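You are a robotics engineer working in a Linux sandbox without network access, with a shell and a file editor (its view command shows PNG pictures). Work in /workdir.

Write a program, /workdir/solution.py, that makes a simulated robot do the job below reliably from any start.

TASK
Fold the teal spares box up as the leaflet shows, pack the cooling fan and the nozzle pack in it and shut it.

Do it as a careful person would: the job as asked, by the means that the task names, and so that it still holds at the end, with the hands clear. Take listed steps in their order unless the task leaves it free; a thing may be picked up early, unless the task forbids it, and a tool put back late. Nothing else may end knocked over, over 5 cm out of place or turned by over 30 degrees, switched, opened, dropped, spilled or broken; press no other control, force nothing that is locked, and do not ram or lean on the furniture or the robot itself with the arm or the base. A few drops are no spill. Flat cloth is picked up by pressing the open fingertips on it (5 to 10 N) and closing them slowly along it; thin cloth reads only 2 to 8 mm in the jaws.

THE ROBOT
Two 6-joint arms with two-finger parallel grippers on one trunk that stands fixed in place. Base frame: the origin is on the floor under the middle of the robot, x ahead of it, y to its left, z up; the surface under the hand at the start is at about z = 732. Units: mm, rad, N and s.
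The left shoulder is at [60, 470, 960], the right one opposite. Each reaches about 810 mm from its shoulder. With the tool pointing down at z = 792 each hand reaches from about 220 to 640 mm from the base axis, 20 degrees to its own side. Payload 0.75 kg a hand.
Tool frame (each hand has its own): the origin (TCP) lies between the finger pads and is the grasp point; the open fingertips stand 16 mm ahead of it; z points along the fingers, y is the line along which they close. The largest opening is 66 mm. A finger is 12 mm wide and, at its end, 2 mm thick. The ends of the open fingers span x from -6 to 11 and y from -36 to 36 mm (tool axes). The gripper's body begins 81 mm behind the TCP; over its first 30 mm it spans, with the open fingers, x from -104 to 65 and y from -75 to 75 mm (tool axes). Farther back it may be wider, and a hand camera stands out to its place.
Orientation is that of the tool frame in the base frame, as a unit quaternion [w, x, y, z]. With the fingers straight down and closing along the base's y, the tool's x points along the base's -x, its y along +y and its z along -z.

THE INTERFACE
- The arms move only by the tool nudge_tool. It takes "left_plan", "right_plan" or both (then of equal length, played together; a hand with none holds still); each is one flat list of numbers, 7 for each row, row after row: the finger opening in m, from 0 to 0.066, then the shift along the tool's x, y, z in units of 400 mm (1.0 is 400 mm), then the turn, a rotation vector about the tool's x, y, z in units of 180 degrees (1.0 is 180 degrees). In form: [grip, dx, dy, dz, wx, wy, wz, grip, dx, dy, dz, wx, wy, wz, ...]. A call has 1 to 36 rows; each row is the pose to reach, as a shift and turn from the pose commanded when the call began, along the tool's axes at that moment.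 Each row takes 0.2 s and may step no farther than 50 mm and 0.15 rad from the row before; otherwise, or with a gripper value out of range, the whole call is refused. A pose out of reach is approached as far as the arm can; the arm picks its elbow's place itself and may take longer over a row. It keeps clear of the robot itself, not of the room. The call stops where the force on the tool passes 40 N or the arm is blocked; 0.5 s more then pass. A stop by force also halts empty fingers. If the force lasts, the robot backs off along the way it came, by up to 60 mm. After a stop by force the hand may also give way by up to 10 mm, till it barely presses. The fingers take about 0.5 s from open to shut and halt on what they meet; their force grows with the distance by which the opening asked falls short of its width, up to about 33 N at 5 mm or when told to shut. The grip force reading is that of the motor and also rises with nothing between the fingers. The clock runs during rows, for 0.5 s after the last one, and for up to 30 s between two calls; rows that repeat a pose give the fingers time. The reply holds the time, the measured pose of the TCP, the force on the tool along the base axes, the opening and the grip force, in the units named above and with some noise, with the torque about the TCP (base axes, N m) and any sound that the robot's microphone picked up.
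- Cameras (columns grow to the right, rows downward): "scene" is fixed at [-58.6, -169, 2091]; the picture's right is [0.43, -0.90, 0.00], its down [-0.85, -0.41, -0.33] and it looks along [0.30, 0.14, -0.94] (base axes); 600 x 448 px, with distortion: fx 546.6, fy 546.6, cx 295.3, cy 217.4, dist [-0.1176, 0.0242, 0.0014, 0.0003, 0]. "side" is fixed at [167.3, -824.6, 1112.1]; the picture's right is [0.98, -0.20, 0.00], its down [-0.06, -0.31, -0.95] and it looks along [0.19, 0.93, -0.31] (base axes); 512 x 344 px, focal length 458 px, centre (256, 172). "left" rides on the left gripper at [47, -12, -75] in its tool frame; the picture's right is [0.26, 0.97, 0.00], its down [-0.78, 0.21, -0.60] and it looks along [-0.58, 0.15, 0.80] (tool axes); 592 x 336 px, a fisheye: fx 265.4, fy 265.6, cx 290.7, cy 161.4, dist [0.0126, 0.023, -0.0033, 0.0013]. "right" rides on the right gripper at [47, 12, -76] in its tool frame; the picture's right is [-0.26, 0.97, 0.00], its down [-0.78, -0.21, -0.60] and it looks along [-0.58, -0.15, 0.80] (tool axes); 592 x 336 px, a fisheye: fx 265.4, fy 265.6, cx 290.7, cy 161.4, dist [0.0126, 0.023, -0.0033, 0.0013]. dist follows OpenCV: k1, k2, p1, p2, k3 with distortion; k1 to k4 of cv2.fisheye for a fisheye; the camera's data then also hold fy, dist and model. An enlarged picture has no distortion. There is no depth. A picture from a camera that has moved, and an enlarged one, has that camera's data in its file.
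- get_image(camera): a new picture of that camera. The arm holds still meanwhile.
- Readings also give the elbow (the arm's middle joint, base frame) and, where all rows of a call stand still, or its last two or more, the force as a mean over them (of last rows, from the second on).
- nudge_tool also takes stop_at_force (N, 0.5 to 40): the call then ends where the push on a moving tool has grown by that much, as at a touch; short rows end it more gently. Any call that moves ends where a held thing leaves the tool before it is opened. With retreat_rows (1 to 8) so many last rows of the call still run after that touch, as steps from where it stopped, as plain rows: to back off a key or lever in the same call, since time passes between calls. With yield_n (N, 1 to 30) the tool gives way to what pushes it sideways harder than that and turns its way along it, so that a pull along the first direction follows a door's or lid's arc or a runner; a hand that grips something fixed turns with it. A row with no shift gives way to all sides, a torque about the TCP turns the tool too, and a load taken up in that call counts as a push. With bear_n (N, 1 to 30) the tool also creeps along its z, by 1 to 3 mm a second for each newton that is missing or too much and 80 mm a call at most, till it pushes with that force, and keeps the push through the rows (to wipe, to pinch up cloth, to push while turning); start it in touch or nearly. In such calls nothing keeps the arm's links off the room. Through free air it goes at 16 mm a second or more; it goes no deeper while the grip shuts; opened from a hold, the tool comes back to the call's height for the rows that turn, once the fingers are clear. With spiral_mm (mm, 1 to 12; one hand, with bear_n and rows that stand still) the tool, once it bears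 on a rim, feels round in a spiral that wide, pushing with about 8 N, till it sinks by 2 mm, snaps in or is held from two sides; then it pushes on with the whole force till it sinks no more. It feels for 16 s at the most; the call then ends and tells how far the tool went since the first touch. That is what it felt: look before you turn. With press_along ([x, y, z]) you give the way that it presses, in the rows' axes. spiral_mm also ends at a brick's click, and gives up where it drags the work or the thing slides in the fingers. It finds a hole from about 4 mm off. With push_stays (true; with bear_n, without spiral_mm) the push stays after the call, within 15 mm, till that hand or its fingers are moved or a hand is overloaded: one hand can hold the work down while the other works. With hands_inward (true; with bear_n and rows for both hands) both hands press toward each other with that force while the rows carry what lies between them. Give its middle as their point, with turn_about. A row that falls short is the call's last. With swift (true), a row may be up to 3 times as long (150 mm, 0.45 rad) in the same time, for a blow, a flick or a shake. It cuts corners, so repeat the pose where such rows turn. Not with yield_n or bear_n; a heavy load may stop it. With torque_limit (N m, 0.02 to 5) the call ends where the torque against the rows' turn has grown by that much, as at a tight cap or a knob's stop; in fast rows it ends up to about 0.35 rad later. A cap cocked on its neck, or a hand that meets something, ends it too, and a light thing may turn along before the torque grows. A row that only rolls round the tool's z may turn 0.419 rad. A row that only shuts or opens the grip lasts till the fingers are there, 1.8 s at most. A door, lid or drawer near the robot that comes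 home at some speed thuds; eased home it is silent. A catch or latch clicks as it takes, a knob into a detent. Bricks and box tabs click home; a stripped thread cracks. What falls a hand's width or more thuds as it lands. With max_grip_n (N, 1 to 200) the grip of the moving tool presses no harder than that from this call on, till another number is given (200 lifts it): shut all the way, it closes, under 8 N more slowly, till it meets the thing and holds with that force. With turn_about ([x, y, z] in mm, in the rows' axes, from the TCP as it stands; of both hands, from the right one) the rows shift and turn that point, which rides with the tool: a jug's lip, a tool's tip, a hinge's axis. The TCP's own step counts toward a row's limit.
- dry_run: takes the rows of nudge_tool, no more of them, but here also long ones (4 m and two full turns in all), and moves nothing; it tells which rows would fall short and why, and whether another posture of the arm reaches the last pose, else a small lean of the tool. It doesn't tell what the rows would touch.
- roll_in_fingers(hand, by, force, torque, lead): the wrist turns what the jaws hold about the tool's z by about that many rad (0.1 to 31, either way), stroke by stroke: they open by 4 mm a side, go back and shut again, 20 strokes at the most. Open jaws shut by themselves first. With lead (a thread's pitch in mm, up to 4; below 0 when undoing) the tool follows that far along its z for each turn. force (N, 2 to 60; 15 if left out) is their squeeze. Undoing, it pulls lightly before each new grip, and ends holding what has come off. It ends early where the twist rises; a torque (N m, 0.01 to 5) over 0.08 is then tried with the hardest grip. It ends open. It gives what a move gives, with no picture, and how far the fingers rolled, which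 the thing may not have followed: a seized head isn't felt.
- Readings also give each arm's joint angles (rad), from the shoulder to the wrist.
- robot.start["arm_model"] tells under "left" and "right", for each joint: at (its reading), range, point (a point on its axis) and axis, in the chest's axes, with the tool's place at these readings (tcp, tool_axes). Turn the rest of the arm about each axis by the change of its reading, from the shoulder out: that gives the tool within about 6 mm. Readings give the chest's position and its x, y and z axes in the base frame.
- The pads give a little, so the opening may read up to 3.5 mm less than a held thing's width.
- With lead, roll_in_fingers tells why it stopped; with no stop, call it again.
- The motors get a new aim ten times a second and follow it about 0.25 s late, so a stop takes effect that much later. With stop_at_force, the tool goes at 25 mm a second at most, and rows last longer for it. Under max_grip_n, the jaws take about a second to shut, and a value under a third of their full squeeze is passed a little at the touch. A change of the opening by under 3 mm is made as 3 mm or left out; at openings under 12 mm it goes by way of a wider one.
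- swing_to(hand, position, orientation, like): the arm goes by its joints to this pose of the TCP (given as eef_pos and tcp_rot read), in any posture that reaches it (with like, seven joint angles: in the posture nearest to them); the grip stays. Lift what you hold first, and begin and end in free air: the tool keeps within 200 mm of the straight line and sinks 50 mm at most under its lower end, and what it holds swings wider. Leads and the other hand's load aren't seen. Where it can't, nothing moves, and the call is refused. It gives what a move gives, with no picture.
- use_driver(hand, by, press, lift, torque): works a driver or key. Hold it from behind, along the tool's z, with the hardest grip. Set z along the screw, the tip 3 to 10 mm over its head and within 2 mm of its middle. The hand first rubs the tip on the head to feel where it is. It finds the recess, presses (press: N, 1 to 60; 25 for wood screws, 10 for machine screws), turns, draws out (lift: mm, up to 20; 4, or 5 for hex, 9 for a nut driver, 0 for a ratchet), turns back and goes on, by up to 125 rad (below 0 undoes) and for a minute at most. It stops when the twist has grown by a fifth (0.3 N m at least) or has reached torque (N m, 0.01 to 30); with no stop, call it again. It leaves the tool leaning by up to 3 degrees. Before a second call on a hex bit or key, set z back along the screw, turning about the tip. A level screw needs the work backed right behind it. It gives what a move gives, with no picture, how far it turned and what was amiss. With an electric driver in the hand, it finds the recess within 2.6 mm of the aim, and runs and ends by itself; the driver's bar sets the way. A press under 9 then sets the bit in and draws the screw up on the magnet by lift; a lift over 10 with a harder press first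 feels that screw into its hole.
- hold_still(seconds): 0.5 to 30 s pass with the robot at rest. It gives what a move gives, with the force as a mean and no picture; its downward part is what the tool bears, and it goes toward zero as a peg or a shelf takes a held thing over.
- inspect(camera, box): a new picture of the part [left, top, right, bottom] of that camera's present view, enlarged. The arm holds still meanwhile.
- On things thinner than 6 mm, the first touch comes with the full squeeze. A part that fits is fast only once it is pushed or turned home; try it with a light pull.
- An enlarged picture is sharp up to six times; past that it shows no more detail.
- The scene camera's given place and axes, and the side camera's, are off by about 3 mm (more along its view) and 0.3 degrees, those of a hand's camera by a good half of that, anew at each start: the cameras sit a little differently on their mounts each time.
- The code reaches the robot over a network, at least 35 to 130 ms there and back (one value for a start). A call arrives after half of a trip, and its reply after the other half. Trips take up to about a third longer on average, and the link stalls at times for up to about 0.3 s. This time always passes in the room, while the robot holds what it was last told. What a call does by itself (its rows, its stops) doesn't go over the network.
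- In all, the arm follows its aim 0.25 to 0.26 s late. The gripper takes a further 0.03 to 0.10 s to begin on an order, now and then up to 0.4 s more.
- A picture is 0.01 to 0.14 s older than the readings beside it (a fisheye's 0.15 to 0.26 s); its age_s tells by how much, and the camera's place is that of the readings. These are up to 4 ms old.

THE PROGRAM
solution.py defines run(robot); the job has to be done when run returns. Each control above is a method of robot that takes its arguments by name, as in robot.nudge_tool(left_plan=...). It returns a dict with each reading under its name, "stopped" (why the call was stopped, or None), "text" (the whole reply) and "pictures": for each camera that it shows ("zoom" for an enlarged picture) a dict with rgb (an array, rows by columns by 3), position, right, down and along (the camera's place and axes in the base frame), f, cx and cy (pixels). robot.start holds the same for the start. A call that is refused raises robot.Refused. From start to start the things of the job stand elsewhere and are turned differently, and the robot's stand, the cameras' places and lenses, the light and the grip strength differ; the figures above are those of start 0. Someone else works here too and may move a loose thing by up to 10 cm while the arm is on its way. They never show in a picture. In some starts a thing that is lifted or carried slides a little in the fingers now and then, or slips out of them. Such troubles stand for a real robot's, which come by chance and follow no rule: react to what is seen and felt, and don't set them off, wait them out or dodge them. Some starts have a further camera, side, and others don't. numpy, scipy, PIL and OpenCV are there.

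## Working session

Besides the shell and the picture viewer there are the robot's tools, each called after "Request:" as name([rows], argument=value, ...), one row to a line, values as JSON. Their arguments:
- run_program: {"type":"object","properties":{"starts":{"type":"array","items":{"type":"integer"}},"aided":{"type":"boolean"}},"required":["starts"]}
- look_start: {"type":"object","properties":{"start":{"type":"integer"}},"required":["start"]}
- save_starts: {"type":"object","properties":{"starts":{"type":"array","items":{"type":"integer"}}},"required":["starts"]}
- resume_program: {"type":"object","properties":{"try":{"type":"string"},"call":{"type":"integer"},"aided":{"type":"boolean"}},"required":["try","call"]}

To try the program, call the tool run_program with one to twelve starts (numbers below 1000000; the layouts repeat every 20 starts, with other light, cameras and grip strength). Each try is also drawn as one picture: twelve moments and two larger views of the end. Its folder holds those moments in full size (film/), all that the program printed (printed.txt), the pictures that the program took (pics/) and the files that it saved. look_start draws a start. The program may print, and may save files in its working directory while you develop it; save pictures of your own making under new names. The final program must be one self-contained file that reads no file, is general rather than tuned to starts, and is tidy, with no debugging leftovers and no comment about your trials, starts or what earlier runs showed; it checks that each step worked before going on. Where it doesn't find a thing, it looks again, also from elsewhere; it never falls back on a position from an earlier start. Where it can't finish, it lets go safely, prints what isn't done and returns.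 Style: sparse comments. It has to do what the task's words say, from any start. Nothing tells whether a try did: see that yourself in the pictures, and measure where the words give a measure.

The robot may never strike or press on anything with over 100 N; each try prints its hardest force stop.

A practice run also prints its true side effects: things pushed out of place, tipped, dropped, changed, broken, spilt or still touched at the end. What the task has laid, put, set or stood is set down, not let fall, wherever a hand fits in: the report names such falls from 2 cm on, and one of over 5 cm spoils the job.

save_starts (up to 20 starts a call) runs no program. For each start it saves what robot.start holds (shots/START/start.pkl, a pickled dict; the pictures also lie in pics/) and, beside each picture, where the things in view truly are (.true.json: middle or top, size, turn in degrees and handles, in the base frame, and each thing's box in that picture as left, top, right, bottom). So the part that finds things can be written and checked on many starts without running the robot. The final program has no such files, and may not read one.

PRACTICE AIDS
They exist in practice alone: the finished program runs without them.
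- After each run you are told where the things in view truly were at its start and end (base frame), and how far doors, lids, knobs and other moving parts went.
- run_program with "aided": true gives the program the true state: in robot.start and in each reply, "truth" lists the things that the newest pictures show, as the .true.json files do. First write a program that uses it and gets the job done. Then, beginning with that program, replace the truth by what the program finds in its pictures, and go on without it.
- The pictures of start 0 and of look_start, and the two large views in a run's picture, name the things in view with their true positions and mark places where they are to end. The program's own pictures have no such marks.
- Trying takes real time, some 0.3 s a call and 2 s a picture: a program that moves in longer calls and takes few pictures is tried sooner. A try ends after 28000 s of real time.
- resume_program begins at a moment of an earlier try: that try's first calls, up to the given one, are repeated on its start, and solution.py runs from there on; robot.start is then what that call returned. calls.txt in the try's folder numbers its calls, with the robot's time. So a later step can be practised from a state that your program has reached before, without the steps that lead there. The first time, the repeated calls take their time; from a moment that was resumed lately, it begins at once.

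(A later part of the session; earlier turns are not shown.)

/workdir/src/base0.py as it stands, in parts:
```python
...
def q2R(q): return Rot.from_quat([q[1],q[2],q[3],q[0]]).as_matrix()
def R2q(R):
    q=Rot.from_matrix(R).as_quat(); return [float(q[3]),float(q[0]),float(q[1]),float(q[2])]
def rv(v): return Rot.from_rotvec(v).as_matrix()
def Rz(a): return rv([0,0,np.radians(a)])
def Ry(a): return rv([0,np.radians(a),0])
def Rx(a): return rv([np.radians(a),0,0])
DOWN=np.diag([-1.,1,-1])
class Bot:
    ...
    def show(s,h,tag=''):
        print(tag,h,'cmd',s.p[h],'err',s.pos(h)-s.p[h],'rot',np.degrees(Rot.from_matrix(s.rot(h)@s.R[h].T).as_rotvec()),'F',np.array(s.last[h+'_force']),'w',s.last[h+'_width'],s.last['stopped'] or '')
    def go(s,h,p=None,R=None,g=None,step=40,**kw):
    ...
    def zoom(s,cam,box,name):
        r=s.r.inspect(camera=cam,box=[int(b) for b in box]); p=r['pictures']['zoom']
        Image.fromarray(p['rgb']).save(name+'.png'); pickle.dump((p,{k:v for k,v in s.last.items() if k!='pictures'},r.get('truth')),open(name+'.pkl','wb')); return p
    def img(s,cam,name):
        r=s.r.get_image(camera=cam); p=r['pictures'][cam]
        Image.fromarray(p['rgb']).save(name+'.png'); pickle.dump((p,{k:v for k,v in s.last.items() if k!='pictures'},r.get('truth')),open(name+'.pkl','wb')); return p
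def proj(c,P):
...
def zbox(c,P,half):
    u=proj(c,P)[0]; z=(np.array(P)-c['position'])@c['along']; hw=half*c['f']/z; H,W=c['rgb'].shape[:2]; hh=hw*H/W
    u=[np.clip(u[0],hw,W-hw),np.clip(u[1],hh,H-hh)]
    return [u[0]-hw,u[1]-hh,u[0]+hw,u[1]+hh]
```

View /workdir/v/a.png

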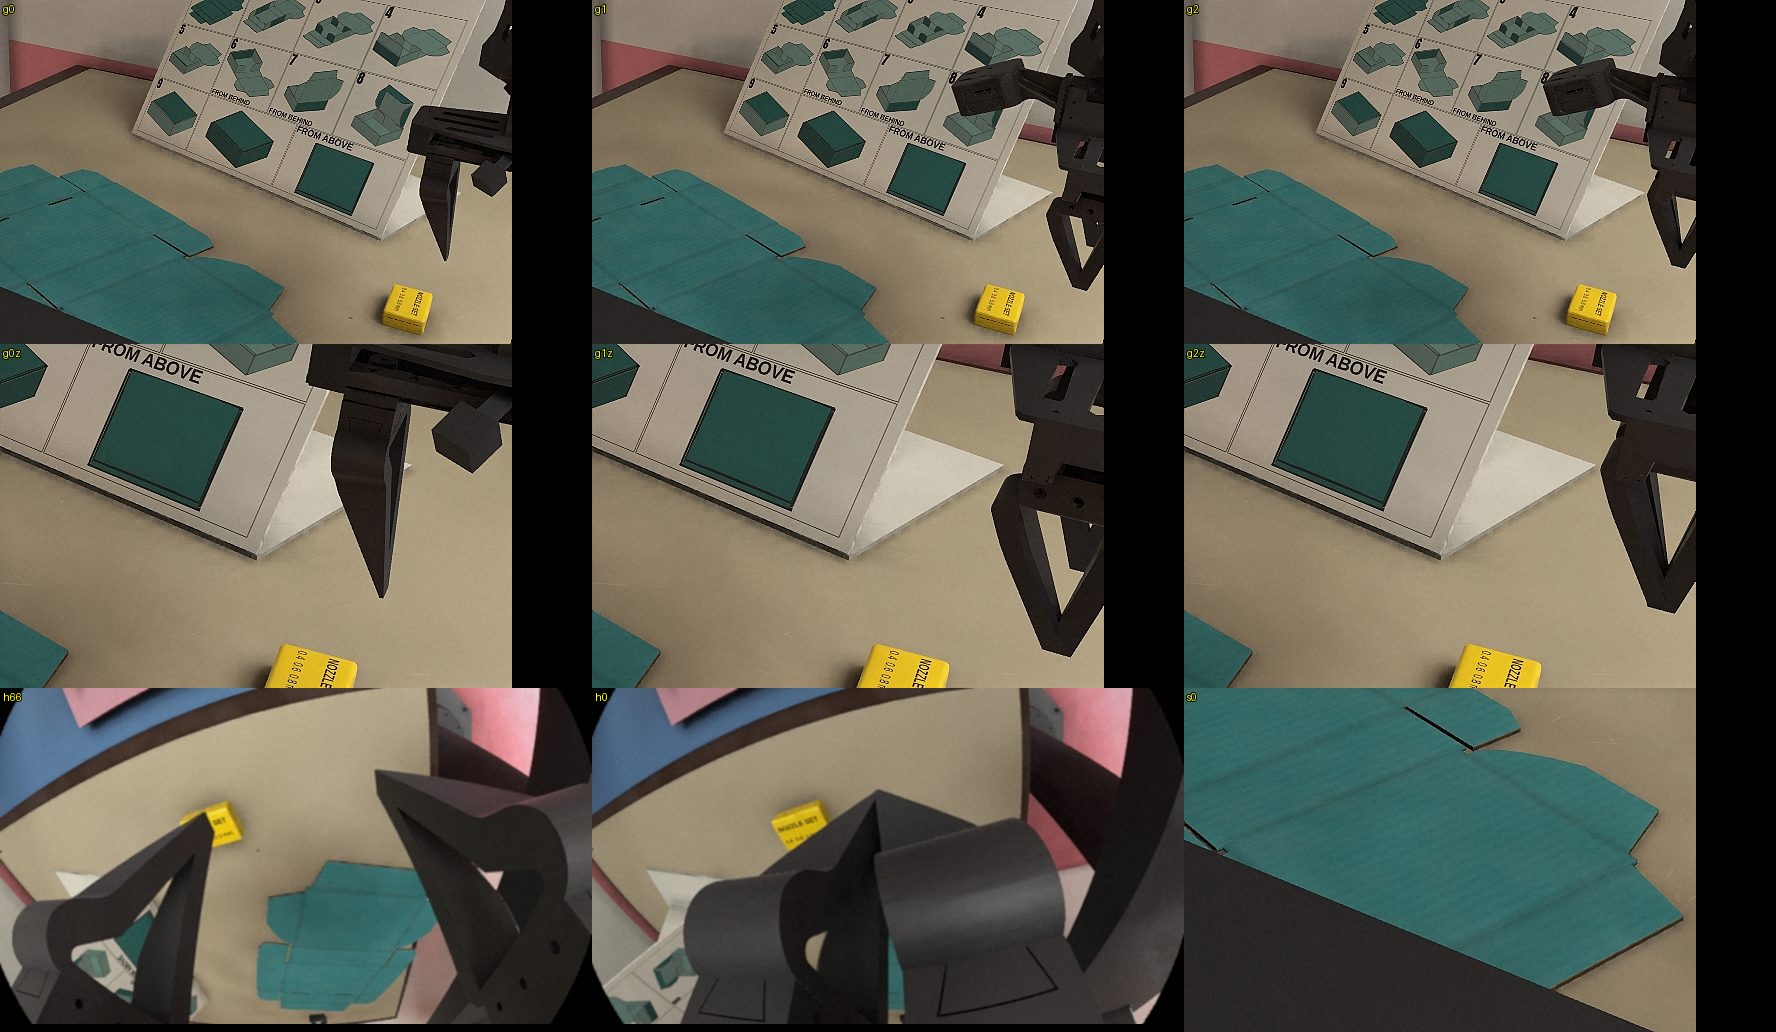

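View /workdir/v/rect.png

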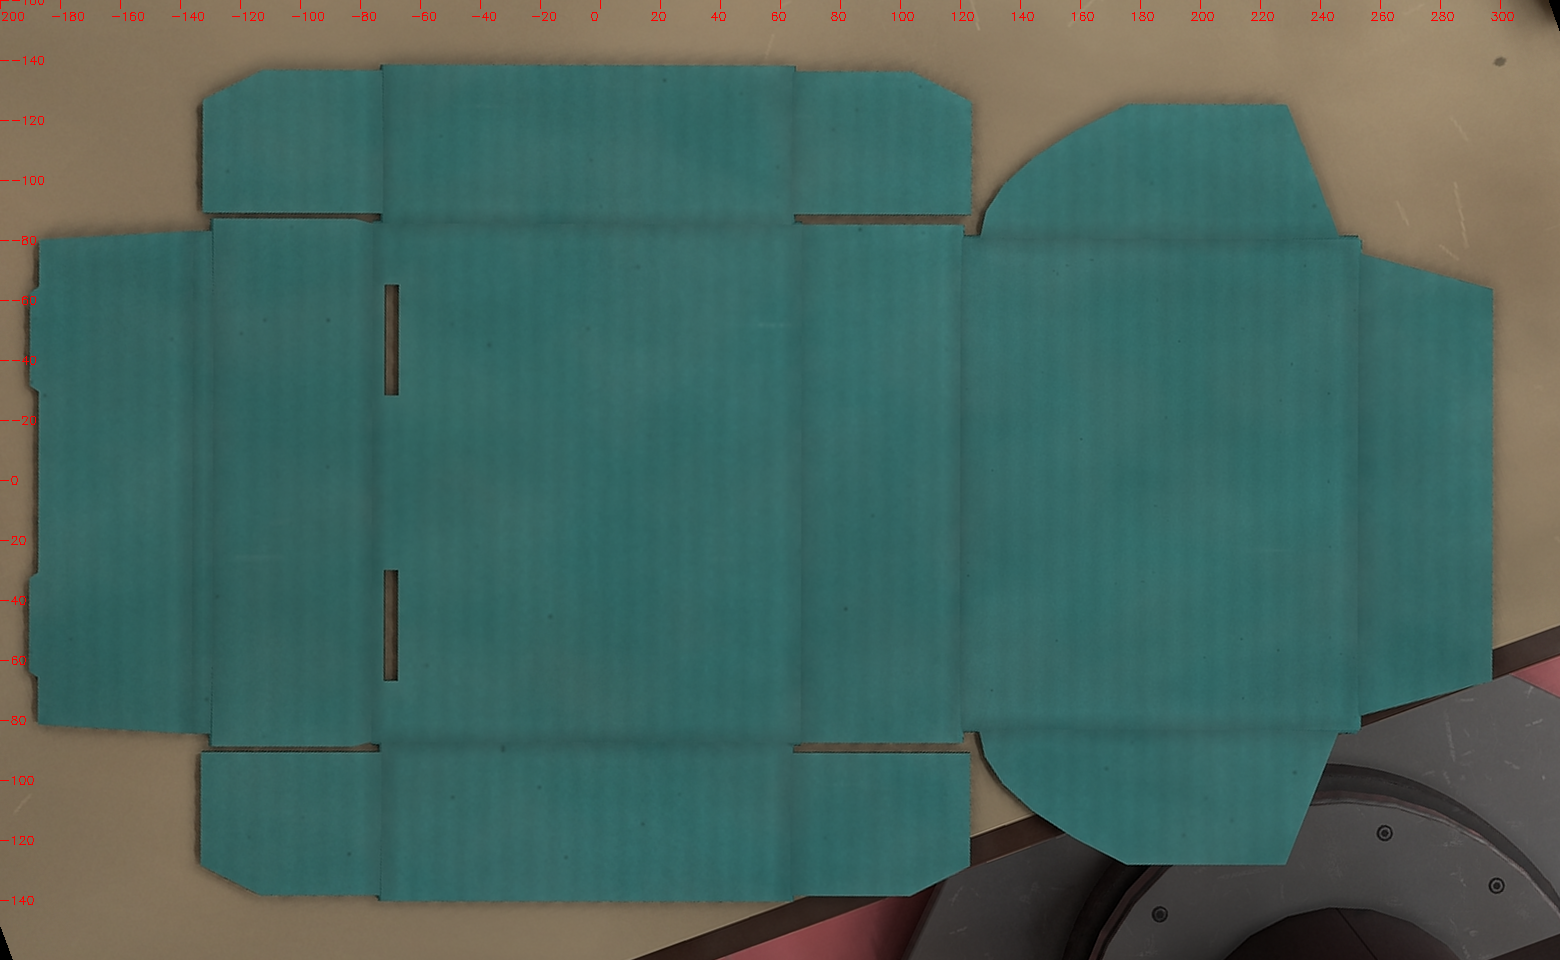

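```bash
cd /workdir; cat > solution.py <<'EOF'
import sys; sys.path.insert(0,'/workdir/src')
from base0 import *
def run(robot):
    b=Bot(robot)
    sc=robot.start['pictures']['scene']; sd=robot.start['pictures']['side']
    T={t['name']:t for t in robot.start['truth']}
    c=np.array(T['teal spares box']['centre'])
    b.go('left',[330,560,980]);b.go('right',[330,-450,980])
    b.img('scene','full')
    rng=np.random.default_rng(1)
    for h,sg in (('right',-1),('left',1)):
        for i in range(22):
            P=c+[rng.uniform(-80,30),rng.uniform(-110,110),rng.uniform(60,170)]
            yaw=rng.uniform(-100,100)-sg*40
            tl=rng.uniform(0,40) if i>5 else 0; td=np.radians(rng.uniform(-100,100)-sg*60)
            R=rv(np.radians(tl)*np.array([np.sin(td),-np.cos(td),0]))@Rz(yaw)@DOWN
            b.go(h,P,R); b.show(h)
            b.img(h,f'c_{h}{i:02d}')
        b.go(h,[330,sg*500,980],DOWN)
    b.img('scene','full2')
    ax=sd['along']*[1,1,0]; ax/=np.linalg.norm(ax); az=np.degrees(np.arctan2(ax[1],ax[0]))
    P=sd['position']+sd['along']*650; print(P, az)
    P[2]=max(P[2],860); P[0]=min(P[0],400)
    h='right' if P[1]<150 else 'left'
    for k,(a,g) in enumerate([(0,66),(90,66),(90,0),(0,0)]):
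        aa=(az+a+90)%180-90
        b.go(h,P,Rz(aa)@DOWN,g=g); b.go(h); b.show(h)
        b.zoom('side',zbox(sd,P+[0,0,90],200),f'g{k}')
        b.zoom('side',zbox(sd,P+[0,0,30],100),f'g{k}z')
EOF
python3 -c "
import json
for s in range(20):
    d=json.load(open(f'shots/{s}/pics/000_side.json')); e=json.load(open(f'shots/{s}/pics/000_scene.json')); print(s,d['position'],d['along'],d['f'],'|',e['position'],e['f'])"
```

```text
0 [167.3, -824.6, 1112.1] [0.1928, 0.9295, -0.3143] 458.3 | [-58.6, -169.0, 2091.0] 546.6
1 [-246.8, -283.3, 1201.1] [0.7572, 0.5211, -0.3937] 469.5 | [414.5, 82.1, 1772.7] 452.2
2 [250.7, -777.6, 1262.8] [0.1993, 0.846, -0.4945] 472.6 | [219.6, 109.0, 1776.9] 404.6
3 [155.0, -881.7, 1056.6] [0.2386, 0.9308, -0.2768] 472.6 | [44.4, 151.7, 2093.9] 546.6
4 [106.6, -640.4, 1226.3] [0.4167, 0.7942, -0.4424] 447.4 | [457.3, 173.0, 1779.7] 464.7
5 [470.9, -1244.3, 1225.0] [-0.0115, 0.9541, -0.2991] 472.6 | [233.0, 90.9, 1857.7] 532.0
6 [265.4, -729.7, 1083.4] [0.22, 0.925, -0.3098] 472.3 | [124.4, 120.2, 1715.4] 496.5
7 [-543.3, -598.2, 1284.9] [0.7459, 0.5727, -0.3402] 472.6 | [185.7, 214.2, 1741.6] 372.1
8 [20.6, -634.0, 1179.8] [0.5613, 0.7352, -0.3799] 472.6 | [196.3, -5.7, 1705.1] 530.2
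9 [236.3, -758.5, 1200.7] [0.2835, 0.8602, -0.424] 434.4 | [399.9, 62.4, 1758.1] 354.5
10 [293.1, -781.3, 1257.1] [0.1596, 0.8599, -0.4849] 420.5 | [246.5, -42.2, 1780.9] 470.1
11 [160.4, -1041.6, 1169.3] [0.246, 0.9276, -0.2811] 472.6 | [406.0, 5.3, 1763.8] 324.8
12 [120.4, -840.1, 1090.2] [0.3163, 0.8995, -0.3013] 472.6 | [-72.2, -93.4, 2067.0] 546.6
13 [-180.3, -468.0, 1148.4] [0.6826, 0.6034, -0.4123] 448.5 | [553.8, -27.9, 1789.2] 371.0
14 [93.0, -812.5, 1111.6] [0.4092, 0.8525, -0.3253] 472.6 | [232.7, -201.1, 1781.0] 381.5
15 [324.0, -844.1, 1145.7] [-0.0157, 0.9384, -0.3451] 466.9 | [201.4, 77.4, 1822.4] 358.0
16 [28.9, -1073.9, 1349.4] [0.2837, 0.8643, -0.4154] 472.6 | [278.5, -45.6, 1803.4] 300.7
17 [248.8, -731.4, 1227.4] [0.2418, 0.8646, -0.4404] 445.5 | [112.8, -195.3, 2053.5] 543.3
18 [413.8, -901.4, 1042.3] [0.0394, 0.9761, -0.2138] 472.6 | [569.2, -48.4, 1794.3] 458.0
19 [15.3, -948.4, 1243.5] [0.4635, 0.8207, -0.334] 472.6 | [289.5, -391.2, 1869.1] 526.3
```

Request:
run_program(starts=[6], aided=true)

```text
start 6: the program ran to its end; ended at 147 s after 110 calls; force stops 1, the hardest at 40 N; side effects: none; picture: runs/004_start6/film.png
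truly, at the start (base frame, mm): teal spares box middle [407.0, 112.0, 733.0], turned 146.0 degrees; cooling fan middle [409.0, 360.0, 742.0], turned 99.0 degrees; teal spares box inside top [406.0, 110.0, 735.0], turned 146.0 degrees; nozzle pack middle [479.0, -149.0, 741.0], turned -84.0 degrees; teal spares box left lid wing middle [383.0, -107.0, 733.0], turned to 0.0 degrees (shut 90.0, open 0.0); teal spares box lid middle [300.0, -47.0, 733.0], turned to -0.0 degrees (shut 90.0, open 0.0); teal spares box back wall middle [352.0, 30.0, 733.0], turned to -0.0 degrees (shut 90.0, open 0.0); teal spares box left back ear middle [446.0, -32.0, 733.0], turned to 0.0 degrees (shut 90.0, open 0.0); teal spares box lid flap middle [251.0, -121.0, 733.0], turned to 0.0 degrees (shut 90.0, open 0.0); teal spares box right lid wing middle [214.0, 7.0, 733.0], turned to 0.0 degrees (shut 90.0, open 0.0); teal spares box right back ear middle [258.0, 94.0, 733.0], turned to 0.0 degrees (shut 90.0, open 0.0); teal spares box left side middle [501.0, 48.0, 733.0], turned to -0.0 degrees (shut 90.0, open 0.0); teal spares box right front ear middle [367.0, 256.0, 733.0], turned to -0.0 degrees (shut 90.0, open 0.0); teal spares box inner wall middle [495.0, 242.0, 733.0], turned to -0.0 degrees (shut 90.0, open 0.0); teal spares box wall top middle [478.0, 218.0, 733.0], turned to -0.0 degrees (shut 90.0, open 0.0); teal spares box front wall middle [461.0, 193.0, 733.0], turned to -0.0 degrees (shut 90.0, open 0.0)
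truly, at the end (base frame, mm): teal spares box middle [407.0, 112.0, 733.0], turned 146.0 degrees; cooling fan middle [409.0, 360.0, 742.0], turned 99.0 degrees; teal spares box inside top [406.0, 110.0, 735.0], turned 146.0 degrees; nozzle pack middle [479.0, -149.0, 741.0], turned -84.0 degrees; teal spares box lid middle [300.0, -47.0, 733.0], turned to -0.0 degrees (shut 90.0, open 0.0); teal spares box lid flap middle [251.0, -121.0, 733.0], turned to 0.0 degrees (shut 90.0, open 0.0); teal spares box right lid wing middle [214.0, 7.0, 733.0], turned to 0.0 degrees (shut 90.0, open 0.0); teal spares box back wall middle [352.0, 30.0, 733.0], turned to -0.0 degrees (shut 90.0, open 0.0); teal spares box left lid wing middle [383.0, -107.0, 733.0], turned to 0.0 degrees (shut 90.0, open 0.0); teal spares box right back ear middle [258.0, 94.0, 733.0], turned to 0.0 degrees (shut 90.0, open 0.0); teal spares box left back ear middle [446.0, -32.0, 733.0], turned to 0.0 degrees (shut 90.0, open 0.0); teal spares box right side middle [313.0, 175.0, 733.0], turned to -0.0 degrees (shut 90.0, open 0.0); teal spares box left side middle [501.0, 48.0, 733.0], turned to -0.0 degrees (shut 90.0, open 0.0); teal spares box front wall middle [461.0, 193.0, 733.0], turned to -0.0 degrees (shut 90.0, open 0.0); teal spares box right front ear middle [367.0, 256.0, 733.0], turned to -0.0 degrees (shut 90.0, open 0.0); teal spares box left front ear middle [555.0, 129.0, 733.0], turned to -0.0 degrees (shut 90.0, open 0.0)
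truly, parts that move: teal spares box left lid wing turns from 90 (shut) to 0 (open) degrees: 0 at the start, 0 to 0 on the way, 0 at the end; teal spares box lid turns from 90 (shut) to 0 (open) degrees: -0 at the start, -0 to -0 on the way, -0 at the end; teal spares box back wall turns from 90 (shut) to 0 (open) degrees: -0 at the start, -0 to -0 on the way, -0 at the end; teal spares box left back ear turns from 90 (shut) to 0 (open) degrees: 0 at the start, 0 to 0 on the way, 0 at the end; teal spares box lid flap turns from 90 (shut) to 0 (open) degrees: 0 at the start, 0 to 0 on the way, 0 at the end; teal spares box right lid wing turns from 90 (shut) to 0 (open) degrees: 0 at the start, 0 to 0 on the way, 0 at the end; teal spares box right back ear turns from 90 (shut) to 0 (open) degrees: 0 at the start, 0 to 0 on the way, 0 at the end; teal spares box left side turns from 90 (shut) to 0 (open) degrees: -0 at the start, -0 to -0 on the way, -0 at the end
 3.7 -2.8 -0.8] w 66.0 
 left cmd [392.7 203.9 868.9] err [-16.1  60.1  21.4] rot [-0.7 -0.5  8.6] F [-3.   3.   0.4] w 66.0 
 left cmd [380.7  48.8 807.6] err [ 8.4 59.3 22.5] rot [-0.4 -0.8  7.9] F [-3.6  3.1 -0.3] w 66.0 
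 left cmd [359.5 171.1 850.8] err [-9.4 52.3 11.1] rot [0.4 0.2 8.3] F [ 4.1 -4.2 -1.4] w 66.0 
 left cmd [371.2  67.  886.2] err [ 5.  59.4 21.7] rot [-0.7 -1.   8.1] F [-3.7  4.7  0. ] w 66.0 
 left cmd [347.7  88.3 818.5] err [ 3.6 54.  21.8] rot [-0.6 -0.7  7.7] F [-2.5  4.4  0.5] w 66.0 
 left cmd [395.8 154.6 850.4] err [-8.6 58.2  9.8] rot [0.6 0.1 8.1] F [ 3.4 -3.5 -1.5] w 66.0 
 left cmd [349.1 219.4 876.4] err [-15.7  49.1  13.5] rot [0.3 0.1 7.4] F [ 3.6 -2.1 -0.8] w 66.0 
 left cmd [369.  112.8 794.8] err [-1.  57.4 22.6] rot [-0.2 -1.2  7.8] F [-3.7  0.8  2.2] w 66.0 
 left cmd [409.3  99.4 816. ] err [ 1.  61.9 22.6] rot [-0.9 -1.   8.1] F [-3.4  3.3  0.6] w 66.0 
 left cmd [436.9  59.7 886.4] err [ 4.8 65.8  7.7] rot [0.9 0.6 8.6] F [ 4.  -3.3 -1.3] w 66.0 
 left cmd [366.9 169.4 795.9] err [-9.1 51.5 13.3] rot [-0.  -0.   7.8] F [ 3.4 -2.2 -1.2] w 66.0 
 left cmd [341.   51.  854.8] err [ 7.2 55.4 16.5] rot [-0.2 -0.1  8.3] F [-1.8  2.6 -0.8] w 66.0 
 left cmd [421.7 163.1 859.2] err [-10.9  61.4  20.9] rot [-0.7 -1.2  8.1] F [-3.3  1.4 -0.6] w 66.0 
 left cmd [335.3 213.8 852.4] err [-12.4  48.1  15.3] rot [-0.3 -0.5  7.9] F [ 3.  -3.2 -2.5] w 66.0 
 left cmd [330.7  43.1 867.2] err [  7.  100.6  15.6] rot [-6.1 -3.  18.9] F [-3.4  6.5 -0.8] w 66.0 
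 left cmd [344.  114.3 808.8] err [-15.1  87.1   3.7] rot [-5.5 -2.5 17.7] F [ 2.9 -3.2 -1.6] w 66.0 
 left cmd [332.1  40.5 814.1] err [ 9.1 91.1 18.6] rot [-6.8 -3.2 18.4] F [-2.1  4.5  0.6] w 66.0 
 left cmd [432.  177.2 866.9] err [-40.7 115.5   7.7] rot [-6.8 -4.  17.7] F [-0.7  0.5  1.1] w 66.0 
 left cmd [340.   81.3 803.3] err [-3.3 88.8  6.2] rot [-5.8 -2.1 18.5] F [ 2.6 -2.4 -1. ] w 66.0 
 left cmd [358.7  23.5 874.5] err [  5.7 105.   19.5] rot [-6.3 -3.6 17.5] F [-4.   2.6 -0.7] w 66.0 
[ 408.4 -128.5  882. ] 76.62145980492849
 right cmd [ 400.  -128.5  882. ] err [-169.6   73.1  -36. ] rot [-36.8 -54.8 152.1] F [-0.3  1.4  0.9] w 66.0 
 right cmd [ 400.  -128.5  882. ] err [-168.2   70.9  -37.5] rot [-42.5 -53.2 159.8] F [-0.5 -2.5  1.6] w 66.0 
 right cmd [ 400.  -128.5  882. ] err [-168.3   71.3  -37.4] rot [-42.5 -53.3 159.6] F [-1.3 -0.5  0.7] w 0.0 
 right cmd [ 400.  -128.5  882. ] err [-168.3   71.3  -37.6] rot [-42.1 -53.5 159.1] F [0.7 0.5 0.9] w 0.0
```

```bash
cd /workdir; head -26 runs/004_start6/printed.txt; head -20 runs/004_start6/calls.txt | cut -c1-200
```

```text
 right cmd [383.3 211.1 808.9] err [ -12.8 -171.1   45.8] rot [ -0.4  -0.1 -33.7] F [ 0.2 -1.9  0.6] w 66.0 
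 right cmd [373.6 184.1 838. ] err [ -26.5 -163.9   27.9] rot [ -1.8   0.1 -33. ] F [5.9 8.7 0. ] w 66.0 
 right cmd [409.9 120.4 829.3] err [ -69.3 -170.8   32.7] rot [ -1.5   0.2 -33.3] F [3.8 5.5 0.1] w 66.0 
 right cmd [376.9  31.5 837.3] err [-110.2 -137.9   37.9] rot [ -1.3   0.2 -33.2] F [ 2.6  4.5 -0.1] w 66.0 
 right cmd [409.5  63.7 846.4] err [-100.9 -162.    47.9] rot [  0.4  -0.3 -33.5] F [-2.8 -3.9  0.2] w 66.0 
 right cmd [406.7 121.1 823.5] err [ -67.  -170.7   48.2] rot [  0.4  -0.3 -33.3] F [-3.7 -5.3 -0.2] w 66.0 
 right cmd [383.8  27.5 861.6] err [-115.5 -139.3   39.3] rot [ -0.7  -0.3 -33.3] F [ 2.   3.5 -0.6] w 66.0 
 right cmd [331.4 118.3 843.5] err [ -56.3 -130.1   48.2] rot [  0.1  -0.5 -33.1] F [-2.1 -4.3  0.6] w 66.0 
 right cmd [392.2  59.2 885.4] err [-100.2 -149.5   38. ] rot [ -0.8   0.5 -33.4] F [ 2.4  2.3 -0.3] w 66.0 
 right cmd [343.3 182.3 868.2] err [ -22.4 -146.3   47.3] rot [  0.3  -0.2 -33.9] F [-4.2 -6.6 -2.2] w 66.0 
 right cmd [348.   19.9 887.1] err [-111.4 -119.2   39.6] rot [ -0.6  -0.1 -33.9] F [ 1.7  5.5 -0.4] w 66.0 
 right cmd [357.1   3.6 864. ] err [-122.6 -124.5   47.6] rot [  0.5  -0.8 -32.9] F [-0.4 -4.7 -0.1] w 66.0 
 right cmd [350.7 142.7 881.6] err [ -48.1 -144.2   47.4] rot [  0.5  -0.8 -33.4] F [-2.  -6.6 -2.1] w 66.0 
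 right cmd [425.4  95.  857.8] err [ -97.1 -148.1   44.6] rot [ -7.3  11.3 -85.8] F [1.5 1.7 0.1] w 66.0 
 right cmd [418.  196.8 865.6] err [ -86.7 -249.5   47.7] rot [  49.1   41.9 -123.2] F [-3.1 -4.1 -0.2] w 66.0 
 right cmd [418.4  15.8 883.8] err [-230.    24.4   69.4] rot [  47.8   39.9 -123.9] F [-0.7 -1.5 -1.7] w 66.0 
 right cmd [403.   41.3 836.6] err [-173.4   22.   105.6] rot [  48.3   40.7 -123.1] F [-2.2 -4.5  0.2] w 66.0 
 right cmd [338.7 141.3 834.8] err [-42.6 -94.4 121.1] rot [-48.2 -59.8 143.2] F [-2.5 -5.2 -1.2] w 66.0 
 right cmd [422.4 141.1 882.1] err [-216.9  -79.5   53.3] rot [-48.7 -57.8 143.9] F [ 1.2  5.5 -1. ] w 66.0 
 right cmd [436.6  55.5 821.3] err [-201.4  103.4  148.6] rot [-49.1 -59.7 143.7] F [-1.  -8.6 -0.3] w 66.0 
 right cmd [403.8  30.3 834.4] err [-153.3  124.6  172.7] rot [-48.6 -59.9 143.2] F [-0.8 -1.3  0.4] w 66.0 
 right cmd [391.5 186.7 872.9] err [-162.1 -164.3   38.3] rot [-48.8 -58.  144.2] F [ 0.7  5.6 -1.6] w 66.0 
 left cmd [339.1  46.7 824.2] err [ 7.8 52.7  6. ] rot [ 1.1 -0.   7.9] F [ 4.3 -5.1 -1. ] w 66.0 stopped in row 14 (left hand): the arm was blocked (forearm on the other arm); the commanded pose is now the measured one
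 left cmd [390.4 215.8 878.2] err [-15.2  55.3  11.6] rot [-0.   0.1  7.5] F [ 3.7 -2.8 -0.8] w 66.0 
 left cmd [392.7 203.9 868.9] err [-16.1  60.1  21.4] rot [-0.7 -0.5  8.6] F [-3.   3.   0.4] w 66.0 
 left cmd [380.7  48.8 807.6] err [ 8.4 59.3 22.5] rot [-0.4 -0.8  7.9] F [-3.6  3.1 -0.3] w 66.0 
1 1.8 s nudge_tool
2 4.4 s nudge_tool
3 4.5 s get_image
4 8.4 s nudge_tool
5 8.5 s get_image
6 11.2 s nudge_tool
7 11.3 s get_image
8 13.2 s nudge_tool
9 13.3 s get_image
10 17.1 s nudge_tool
11 17.2 s get_image
12 21.9 s nudge_tool
13 22.0 s get_image
14 27.0 s nudge_tool
15 27.1 s get_image
16 31.0 s nudge_tool
17 31.1 s get_image
18 35.5 s nudge_tool
19 35.6 s get_image
20 38.8 s nudge_tool
```

```bash
cd /workdir; cat >> src/base0.py <<'EOF'

SIDE={'left':-1,'right':1}
UP,UPOFF,FORE,HAND=305.85,0.19595,300.0,199.7
LIM=np.array([[-3.054,3.054],[-1.815,1.2217],[0.035,3.107],[-3.054,3.054],[-1.8326,2.199],[-3.054,3.054]])
CT=np.array([[0,0,1.],[0,1,0],[-1,0,0]])
def rx(a): c,s=np.cos(a),np.sin(a); return np.array([[1,0,0],[0,c,-s],[0,s,c]])
def ry(a): c,s=np.cos(a),np.sin(a); return np.array([[c,0,s],[0,1,0],[-s,0,c]])
def rz(a): c,s=np.cos(a),np.sin(a); return np.array([[c,-s,0],[s,c,0],[0,0,1]])
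def shoulder(h): return np.array([60.,-470*SIDE[h],960])
def fk(h,q,full=False):
    s=SIDE[h]; A=rz(s*q[0]); e=shoulder(h)+A@ry(q[1]+UPOFF)@[0,0,UP]
    F=A@ry(q[1]+q[2]-np.pi/2); w=e+F[:,0]*FORE
    R=F@rx(s*q[3])@ry(q[4])@rx(s*q[5])@CT
    if full: return w+R[:,2]*HAND,R,e,w,F
    return w+R[:,2]*HAND,R
def ik(h,p,R,ref=None):
    s=SIDE[h]; w=np.asarray(p)-R[:,2]*HAND-shoulder(h)
    az=np.arctan2(w[1],w[0]); r=np.hypot(w[0],w[1]); d=np.hypot(r,w[2])
    if d>UP+FORE-0.01: return None
    a=np.arccos(np.clip((UP*UP+d*d-FORE*FORE)/(2*UP*d),-1,1)); e=np.arccos(np.clip((UP*UP+FORE*FORE-d*d)/(2*UP*FORE),-1,1))
    q1=np.arctan2(r,w[2])-a-UPOFF; q2=np.pi-e+UPOFF
    M=(rz(az)@ry(q1+q2-np.pi/2)).T@R@CT.T
    q4=np.arccos(np.clip(M[0,0],-1,1)); q3=np.arctan2(M[1,0],-M[2,0]); q5=np.arctan2(M[0,1],M[0,2])
    c=[np.array([s*az,q1,q2,s*q3,q4,s*q5])]
    if ref is not None:
        wr=lambda x:(x+np.pi)%(2*np.pi)-np.pi
        c.append(np.array([s*az,q1,q2,wr(s*q3+np.pi),-q4,wr(s*q5+np.pi)]))
        c.sort(key=lambda q:np.abs(q-ref).sum())
    return c[0]
def okq(q,m=0.03): return q is not None and np.all(q>LIM[:,0]+m) and np.all(q<LIM[:,1]-m)
def joints(rep,h): return np.array(rep[h+'_joint angles'])[[0,1,3,4,5,6]]
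def aim(az,pitch,roll=0): return Rz(az)@Ry(pitch)@Rx(roll)@CT
EOF
cat > /tmp/t.py <<'EOF'
import sys; sys.path.insert(0,'/workdir/src')
from base0 import *
np.set_printoptions(precision=3)
for h in ('right','left'):
  for i in range(0,22,4):
    p,l,t=pickle.load(open(f'/workdir/runs/004_start6/c_{h}{i:02d}.pkl','rb'))
    q=joints(l,h); P,R=fk(h,q); Rm=q2R(l[h+'_tcp_rot'])
    print(q,P-l[h+'_eef_pos'],np.degrees(Rot.from_matrix(R@Rm.T).as_rotvec()),np.abs(ik(h,P,R,q)-q).max().round(5), Rm.T@(p['position']-l[h+'_eef_pos']))
  print(Rm.T@np.array([p['right'],p['down'],p['along']]).T)
print(l['text'])
print(pickle.load(open(f'/workdir/runs/004_start6/c_right00.pkl','rb'))[1]['text'][:600])
print(pickle.load(open(f'/workdir/runs/004_start6/c_right13.pkl','rb'))[1]['text'][:400])
EOF
python3 /tmp/t.py
```

```text
[ 1.025  1.199  0.232 -0.003  1.716 -0.653] [-0.025  0.065  0.912] [ 0.056 -0.043  0.118] 0.0 [ 46.151  12.976 -77.556]
[ 0.983  0.396  1.587 -0.003  1.154 -0.81 ] [-0.576 -0.486 -0.375] [-0.155  0.098  0.138] 0.0 [ 46.989  13.126 -75.462]
[0.962 0.183 1.847 0.187 0.805 0.707] [-0.351 -0.614 -0.357] [-0.118  0.05  -0.008] 0.0 [ 48.373  12.74  -75.608]
[ 1.124  0.579  1.164 -0.084  1.309 -0.595] [-0.064  0.266 -0.119] [-0.01   0.013  0.184] 0.0 [ 46.022  12.824 -75.425]
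[ 1.347  0.365  1.642 -0.518  0.503 -1.159] [0.685 0.072 0.299] [ 0.082  0.014 -0.099] 0.0 [ 46.472  12.043 -75.177]
[ 1.346  0.942  0.316 -0.236  1.414 -1.932] [-0.255  0.193  0.626] [ 0.021 -0.13   0.055] 0.0 [ 46.075  11.863 -75.76 ]
[[-0.255 -0.776 -0.577]
 [ 0.967 -0.206 -0.151]
 [-0.002 -0.596  0.803]]
[ 0.916  0.571  1.524 -0.014  1.063 -0.288] [0.47  0.335 0.206] [ 0.026 -0.028 -0.062] 0.0 [ 48.579 -12.188 -76.872]
[ 0.707  0.267  1.915 -0.003  0.969 -1.073] [-0.557 -0.115 -0.091] [ 0.029  0.119 -0.155] 0.0 [ 48.467 -12.352 -76.522]
[ 0.436 -0.035  2.299  0.567  0.674 -1.033] [-0.173  0.351 -0.278] [0.025 0.153 0.015] 0.0 [ 48.012 -12.491 -76.695]
[ 0.653  0.293  2.138  0.188  0.471 -0.253] [ 0.039 -0.055  0.466] [ 0.009 -0.035 -0.057] 0.0 [ 48.074 -11.704 -76.373]
[ 0.913  0.307  1.777 -0.126  0.963  0.866] [ 0.44  -0.018  0.209] [-0.124 -0.01   0.003] 0.0 [ 46.929 -11.407 -76.161]
[0.745 0.349 2.047 0.321 0.541 0.454] [ 0.113  0.452 -0.328] [0.114 0.099 0.006] 0.0 [ 47.44  -12.006 -76.177]
[[ 0.253 -0.776 -0.578]
 [ 0.967  0.203  0.151]
 [ 0.    -0.598  0.802]]
clock: 125.9
left_eef_pos: [336.7, 170.1, 809.5]
left_tcp_rot: [0.03, 0.016, 0.99, -0.137]
left_force: [2.6, -2.4, -1.0]
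left_moment: [0.03, 0.09, 0.0]
left_width: 66.0
left_gripper_force: 0.0
left_joint angles: [0.745, 0.349, 0.0, 2.047, 0.321, 0.541, 0.454]
left_elbow: [176.0, 362.1, 1222.0]
right_eef_pos: [240.9, 148.6, 1128.4]
right_tcp_rot: [-0.303, 0.92, -0.073, 0.238]
right_force: [-0.2, -0.2, 0.0]
right_moment: [-0.07, 0.04, -0.08]
right_width: 66.0
right_gripper_force: 0.0
right_joint angles: [1.408, 0.833, 0.0, 0.209, -0.407, 1.41, -1.656]
right_elbow: [102.9, -211.0, 1118.0]
left joints allow a turn about the tool's z of: [3.491, -2.618]
chest position: [-0.0, 0.1, 959.8]
chest axes: [[1.0, 0.0, 0.0], [0.0, 1.0, 0.0], [0.0, 0.0, 1.0]]
stops so far: 1
clock: 8.4
left_eef_pos: [330.6, 558.6, 976.5]
left_tcp_rot: [-0.01, 0.0, 1.0, -0.002]
left_force: [3.2, 0.5, 0.7]
left_moment: [-0.02, 0.1, 0.0]
left_width: 66.0
left_gripper_force: 0.1
left_joint angles: [-0.316, -0.187, 0.0, 2.061, -0.002, 1.29, -0.316]
left_elbow: [63.1, 471.0, 1266.0]
right_eef_pos: [370.5, 40.0, 854.7]
right_tcp_rot: [0.003, 0.743, -0.669, 0.002]
right_force: [0.2, -1.9, 0.6]
right_moment: [0.07, 0.03, -0.02]
right_width: 66.0
right_gripper_force: 0.1
right_joint angles: [1.025, 1.199, 0.0, 0.232, -0.003, 1.716, -0.653]
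right_elbow: [216.1, -212.9, 1013.1]
right hand out
clock: 51.2
left_eef_pos: [329.6, 558.5, 978.4]
left_tcp_rot: [-0.006, -0.001, 1.0, -0.002]
left_force: [1.1, 0.1, 0.0]
left_moment: [0.02, 0.02, -0.02]
left_width: 66.0
left_gripper_force: 0.1
left_joint angles: [-0.316, -0.197, 0.0, 2.065, 0.0, 1.288, -0.316]
left_elbow: [60.0, 470.1, 1266.1]
right_eef_pos: [328.3, -53.1, 902.4]
right_tcp_rot: [-0.195, 0.929, 0.302, 0.092]
right_force: [1.5, 1.7
```

```bash
cd /workdir; cat > src/boxm.py <<'EOF'
from base0 import *
import cv2
TABLE=732.; TH=3.
def _sym(p): return p+[(-u,v) for u,v in p[::-1]]
def _mir(p): return [(-u,v) for u,v in p[::-1]]
_side=[(86.5,-68.8),(139.4,-68.8),(139.4,68.8),(86.5,68.8)]
_bear=[(90,68.3),(137.8,68.3),(137.8,108.3),(128.2,128.1),(90,128.1)]
_fear=[(u,-v) for u,v in _bear[::-1]]
_wing=[(82,131.2),(90.9,133),(100.2,138.6),(109.2,149),(117.9,163),(126.5,180.3),(126.5,233.3),(82,250.5)]
# name: parent, pivot (u, v), axis (u, v), outline in the flat blank (anticlockwise)
PANELS={
 'base':(None,None,None,_sym([(86.5,-71.6),(86.5,71.6)])),
 'rside':('base',(86.5,0),(0,-1),_side),
 'lside':('base',(-86.5,0),(0,1),_mir(_side)),
 'rbear':('rside',(113,68.3),(1,0),_bear),
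 'lbear':('lside',(-113,68.3),(1,0),_mir(_bear)),
 'rfear':('rside',(113,-68.3),(-1,0),_fear),
 'lfear':('lside',(-113,-68.3),(-1,0),_mir(_fear)),
 'front':('base',(0,-71.6),(-1,0),_sym([(88,-124.6),(88,-77),(86.5,-71.6)])),
 'top':('front',(0,-124.6),(-1,0),_sym([(84,-131.3),(84,-124.6)])),
 'inner':('top',(0,-131.3),(-1,0),_sym([(30.3,-182.7),(32,-185.7),(63,-185.7),(64.8,-182.7),(80.7,-182.7),(83.8,-131.3)])),
 'back':('base',(0,71.6),(1,0),_sym([(86.5,71.6),(86.5,124.6)])),
 'lid':('back',(0,124.6),(1,0),_sym([(82.6,124.6),(82.6,257.6)])),
 'rwing':('lid',(82,191),(0,-1),_wing),
 'lwing':('lid',(-82,191),(0,1),_mir(_wing)),
 'flap':('lid',(0,257.6),(1,0),_sym([(77,257.6),(65.3,302)])),
}
TN={'rside':'right side','lside':'left side','rbear':'right back ear','lbear':'left back ear','rfear':'right front ear','lfear':'left front ear','front':'front wall','top':'wall top','inner':'inner wall','back':'back wall','lid':'lid','rwing':'right lid wing','lwing':'left lid wing','flap':'lid flap'}
def frames(ang):
    """Pose (R, t) of each panel: flat (u, v, height over the mid-plane) -> box frame."""
    F={'base':(np.eye(3),np.array([0,0,TH/2]))}
    for n,(par,piv,ax,_) in PANELS.items():
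        if par is None: continue
        R0,t0=F[par]; a=np.radians(ang.get(n,0.)); R=rv(np.array([ax[0],ax[1],0.])*a); p=np.array([piv[0],piv[1],0.])
        F[n]=(R0@R,t0+R0@(p-R@p))
    return F
CEN={'base':(0,0),'back':(0,98.2),'front':(0,-98.2),'inner':(0,-157.4),'lbear':(-113,97.6),'rbear':(113,97.6),'lfear':(-113,-97.6),'rfear':(113,-97.6),'lwing':(-102.1,194.5),'rwing':(102.1,194.5),'lside':(-113.1,0),'rside':(113.1,0),'lid':(0,191.2),'flap':(0,279.6),'top':(0,-128.1)}
def truth_state(tr):
    T={t['name']:t for t in tr}
    ang={k:T['teal spares box '+v]['now'] for k,v in TN.items() if 'teal spares box '+v in T}
    F=frames(ang); A=[];B=[]
    if 'teal spares box' in T: A.append([0,0,1.5]); B.append(T['teal spares box']['centre'])
    for k,v in TN.items():
        t=T.get('teal spares box '+v)
        if t is None: continue
        par=PANELS[k][0]; ok=True; q=par
        while q!='base':
            ok&= q in ang; q=PANELS[q][0]
        if not ok: continue
        A.append(F[k][0]@[*CEN[k],0]+F[k][1]); B.append(t['centre'])
        if 'ear' not in k: A.append(F[par][0]@[*PANELS[k][1],0]+F[par][1]); B.append(t['pivot'])
    A=np.array(A,float);B=np.array(B,float)
    if len(A)<3: return None,ang
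    a=A[:,:2]-A[:,:2].mean(0); b=B[:,:2]-B[:,:2].mean(0)
    yaw=np.arctan2((a[:,0]*b[:,1]-a[:,1]*b[:,0]).sum(),(a*b).sum())
    c=B.mean(0)-rz(yaw)@A.mean(0)
    return np.array([c[0],c[1],np.degrees(yaw)]),ang
def flat_edges(step=4.):
    S=4; m=np.zeros((520*S,320*S),np.uint8)
    for n,(_,_,_,pl) in PANELS.items():
        cv2.fillPoly(m,[np.round((np.array(pl)+[160,200])*S*16).astype(np.int32)],1,shift=4)
    P=[];N=[]
    for n,(_,_,_,pl) in PANELS.items():
        pl=np.array(pl,float)
        for a,b in zip(pl,np.roll(pl,-1,0)):
            L=np.linalg.norm(b-a)
            if L<7: continue
            d=(b-a)/L; nr=np.array([d[1],-d[0]])
            for s in np.arange(2.5,L-2.4,step):
                p=a+d*s
                if all(m[int((p[1]+nr[1]*k+200)*S),int((p[0]+nr[0]*k+160)*S)]==0 for k in (1.5,3,5,8)): P.append(p);N.append(nr)
    return np.array(P),np.array(N)
def tealness(rgb):
    f=cv2.GaussianBlur(rgb.astype(np.float32),(0,0),0.7)
    return (f[...,1]-f[...,0])/(cv2.GaussianBlur(f.sum(2),(0,0),1.0)/3+12)
def moved(c,x):
    R=rv(x[3:]); d=dict(c); d['position']=c['position']+x[:3]
    for k in ('right','down','along'): d[k]=R@c[k]
    return d
def samp(im,q):
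    q=q.astype(np.float32); return cv2.remap(im,q[...,0],q[...,1],cv2.INTER_LINEAR,borderMode=cv2.BORDER_CONSTANT,borderValue=np.nan)
def fit_cam(c,pose,x0=None,dbg=None):
    from scipy.optimize import least_squares
    P,N=flat_edges(3); R=Rz(pose[2]); W=np.c_[P,np.full(len(P),TH)]@R.T+[pose[0],pose[1],TABLE]; N=np.c_[N,0*N[:,0]]@R.T
    T=tealness(c['rgb']); g=cv2.GaussianBlur(c['rgb'][...,0].astype(np.float32),(0,0),0.7); x=np.zeros(6) if x0 is None else x0
    hi=np.percentile(T[T>0.2],50)
    for rad in (40,30,20,12,6,4,3):
        cc=moved(c,x); u=proj(cc,W); t=proj(cc,W+np.cross([0,0,1],N))-u; n=np.c_[t[:,1],-t[:,0]]; n*=np.sign(((proj(cc,W+N)-u)*n).sum(1))[:,None]; n/=np.linalg.norm(n,axis=1)[:,None]
        s=np.arange(-rad-3,rad+3.01,0.5); q=u[:,None]+n[:,None]*s[None,:,None]
        v=samp(T,q); r=samp(g,q); d=np.nan_to_num(v[:,:-4]-v[:,4:]); 
        ok=(v[:,:-12]>hi*0.6)&(v[:,12:]<0.0)&(r[:,12:]>r[:,:-12]*1.5); d=d[:,4:-4]*ok
        k=np.argmax(d*(1-0.3*np.abs(s[6:-6])/rad),1); i=np.arange(len(k)); good=d[i,k]>hi*0.25
        k=np.clip(k,2,d.shape[1]-3); w=np.stack([np.maximum(d[i,k+j],0) for j in range(-2,3)],1)+1e-9
        off=s[6:-6][k]+0.5*(w@np.arange(-2,3))/w.sum(1); tgt=u+n*off[:,None]
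        f=lambda x: np.r_[((proj(moved(c,x),W[good])-tgt[good])*n[good]).sum(1),x[:3]/30*rad/3,x[3:]/0.1*rad/3]
        x=least_squares(f,x,loss='cauchy',f_scale=max(0.5,rad/5),x_scale=[1,1,1,.005,.005,.005]).x
    e=f(x)[:-6]
    if dbg is not None:
        im=cv2.resize(c['rgb'],None,fx=2,fy=2); 
        for a,gd in zip(proj(moved(c,x),W),good): cv2.circle(im,(int(a[0]*2+1),int(a[1]*2+1)),1,(255,0,0) if gd else (255,255,0),-1)
        Image.fromarray(im).save(dbg)
    return x,(np.abs(e)<1).sum(),np.median(np.abs(e))
EOF
sed -i 's/pickle.dump((p,{k:v for k,v in s.last.items() if k!=.pictures.}/pickle.dump((p,{k:v for k,v in {**s.last,**r}.items() if k!="pictures"}/' src/base0.py
cat > solution.py <<'EOF'
import sys; sys.path.insert(0,'/workdir/src')
from boxm import *
def run(robot):
    b=Bot(robot)
    sc=robot.start['pictures']['scene']; sd=robot.start['pictures']['side']
    pose,_=truth_state(robot.start['truth']); c=np.array([pose[0],pose[1],TABLE]); c=c+Rz(pose[2])@[0,50,0]
    def sw(h,p,R):
        b.last=robot.swing_to(hand=h,position=[float(x) for x in p],orientation=R2q(R)); b.p[h]=np.array(p,float); b.R[h]=R; b.show(h,'swing')
    sw('left',[330,500,980],DOWN);sw('right',[330,-500,980],DOWN)
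    b.img('scene','full')
    rng=np.random.default_rng(1); log=[]
    def pathok(h,P,R):
        w=Rot.from_matrix(b.R[h].T@R).as_rotvec(); q=joints(b.last,h)
        for f in np.linspace(0,1,25):
            q2=ik(h,b.p[h]+(P-b.p[h])*f,b.R[h]@rv(w*f),q)
            if not okq(q2,0.1) or q2[4]<0.25 or np.abs(q2-q).max()>0.5 or q2[2]<0.45: return False
            q=q2
        return True
    for h,sg in (('right',-1),('left',1)):
        i=0
        while i<24:
            P=c+[rng.uniform(-80,60),rng.uniform(-130,130),rng.uniform(60,170)]
            R=aim(-sg*rng.uniform(20,110),rng.uniform(45,100),rng.uniform(-90,90))
            if not pathok(h,P,R): continue
            q0=joints(b.last,h)
            b.go(h,P,R); q1=joints(b.last,h); b.last=robot.hold_still(seconds=0.5); log.append((h,q0,ik(h,P,R),q1,joints(b.last,h),b.last[h+'_force']))
            b.img(h,f'c_{h}{i:02d}'); i+=1
        sw(h,[330,sg*500,980],DOWN)
    pickle.dump(log,open('log.pkl','wb'))
    ax=sd['along']*[1,1,0]; ax/=np.linalg.norm(ax); az=np.degrees(np.arctan2(ax[1],ax[0]))
    P=sd['position']+sd['along']*560; print(P, az)
    P[2]=max(P[2],860); P[0]=min(P[0],400)
    h='right'
    for k,(a,g) in enumerate([(0,66),(-90,66),(-90,0),(0,0)]):
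        b.go(h,P,Rz(az+a)@DOWN,g=g); b.go(h); b.show(h)
        b.zoom('side',zbox(sd,P+[0,0,90],200),f'g{k}')
        b.zoom('side',zbox(sd,P+[0,0,30],100),f'g{k}z')
        b.img('right',f'g{k}h')
EOF
```

```text
(no output)
```

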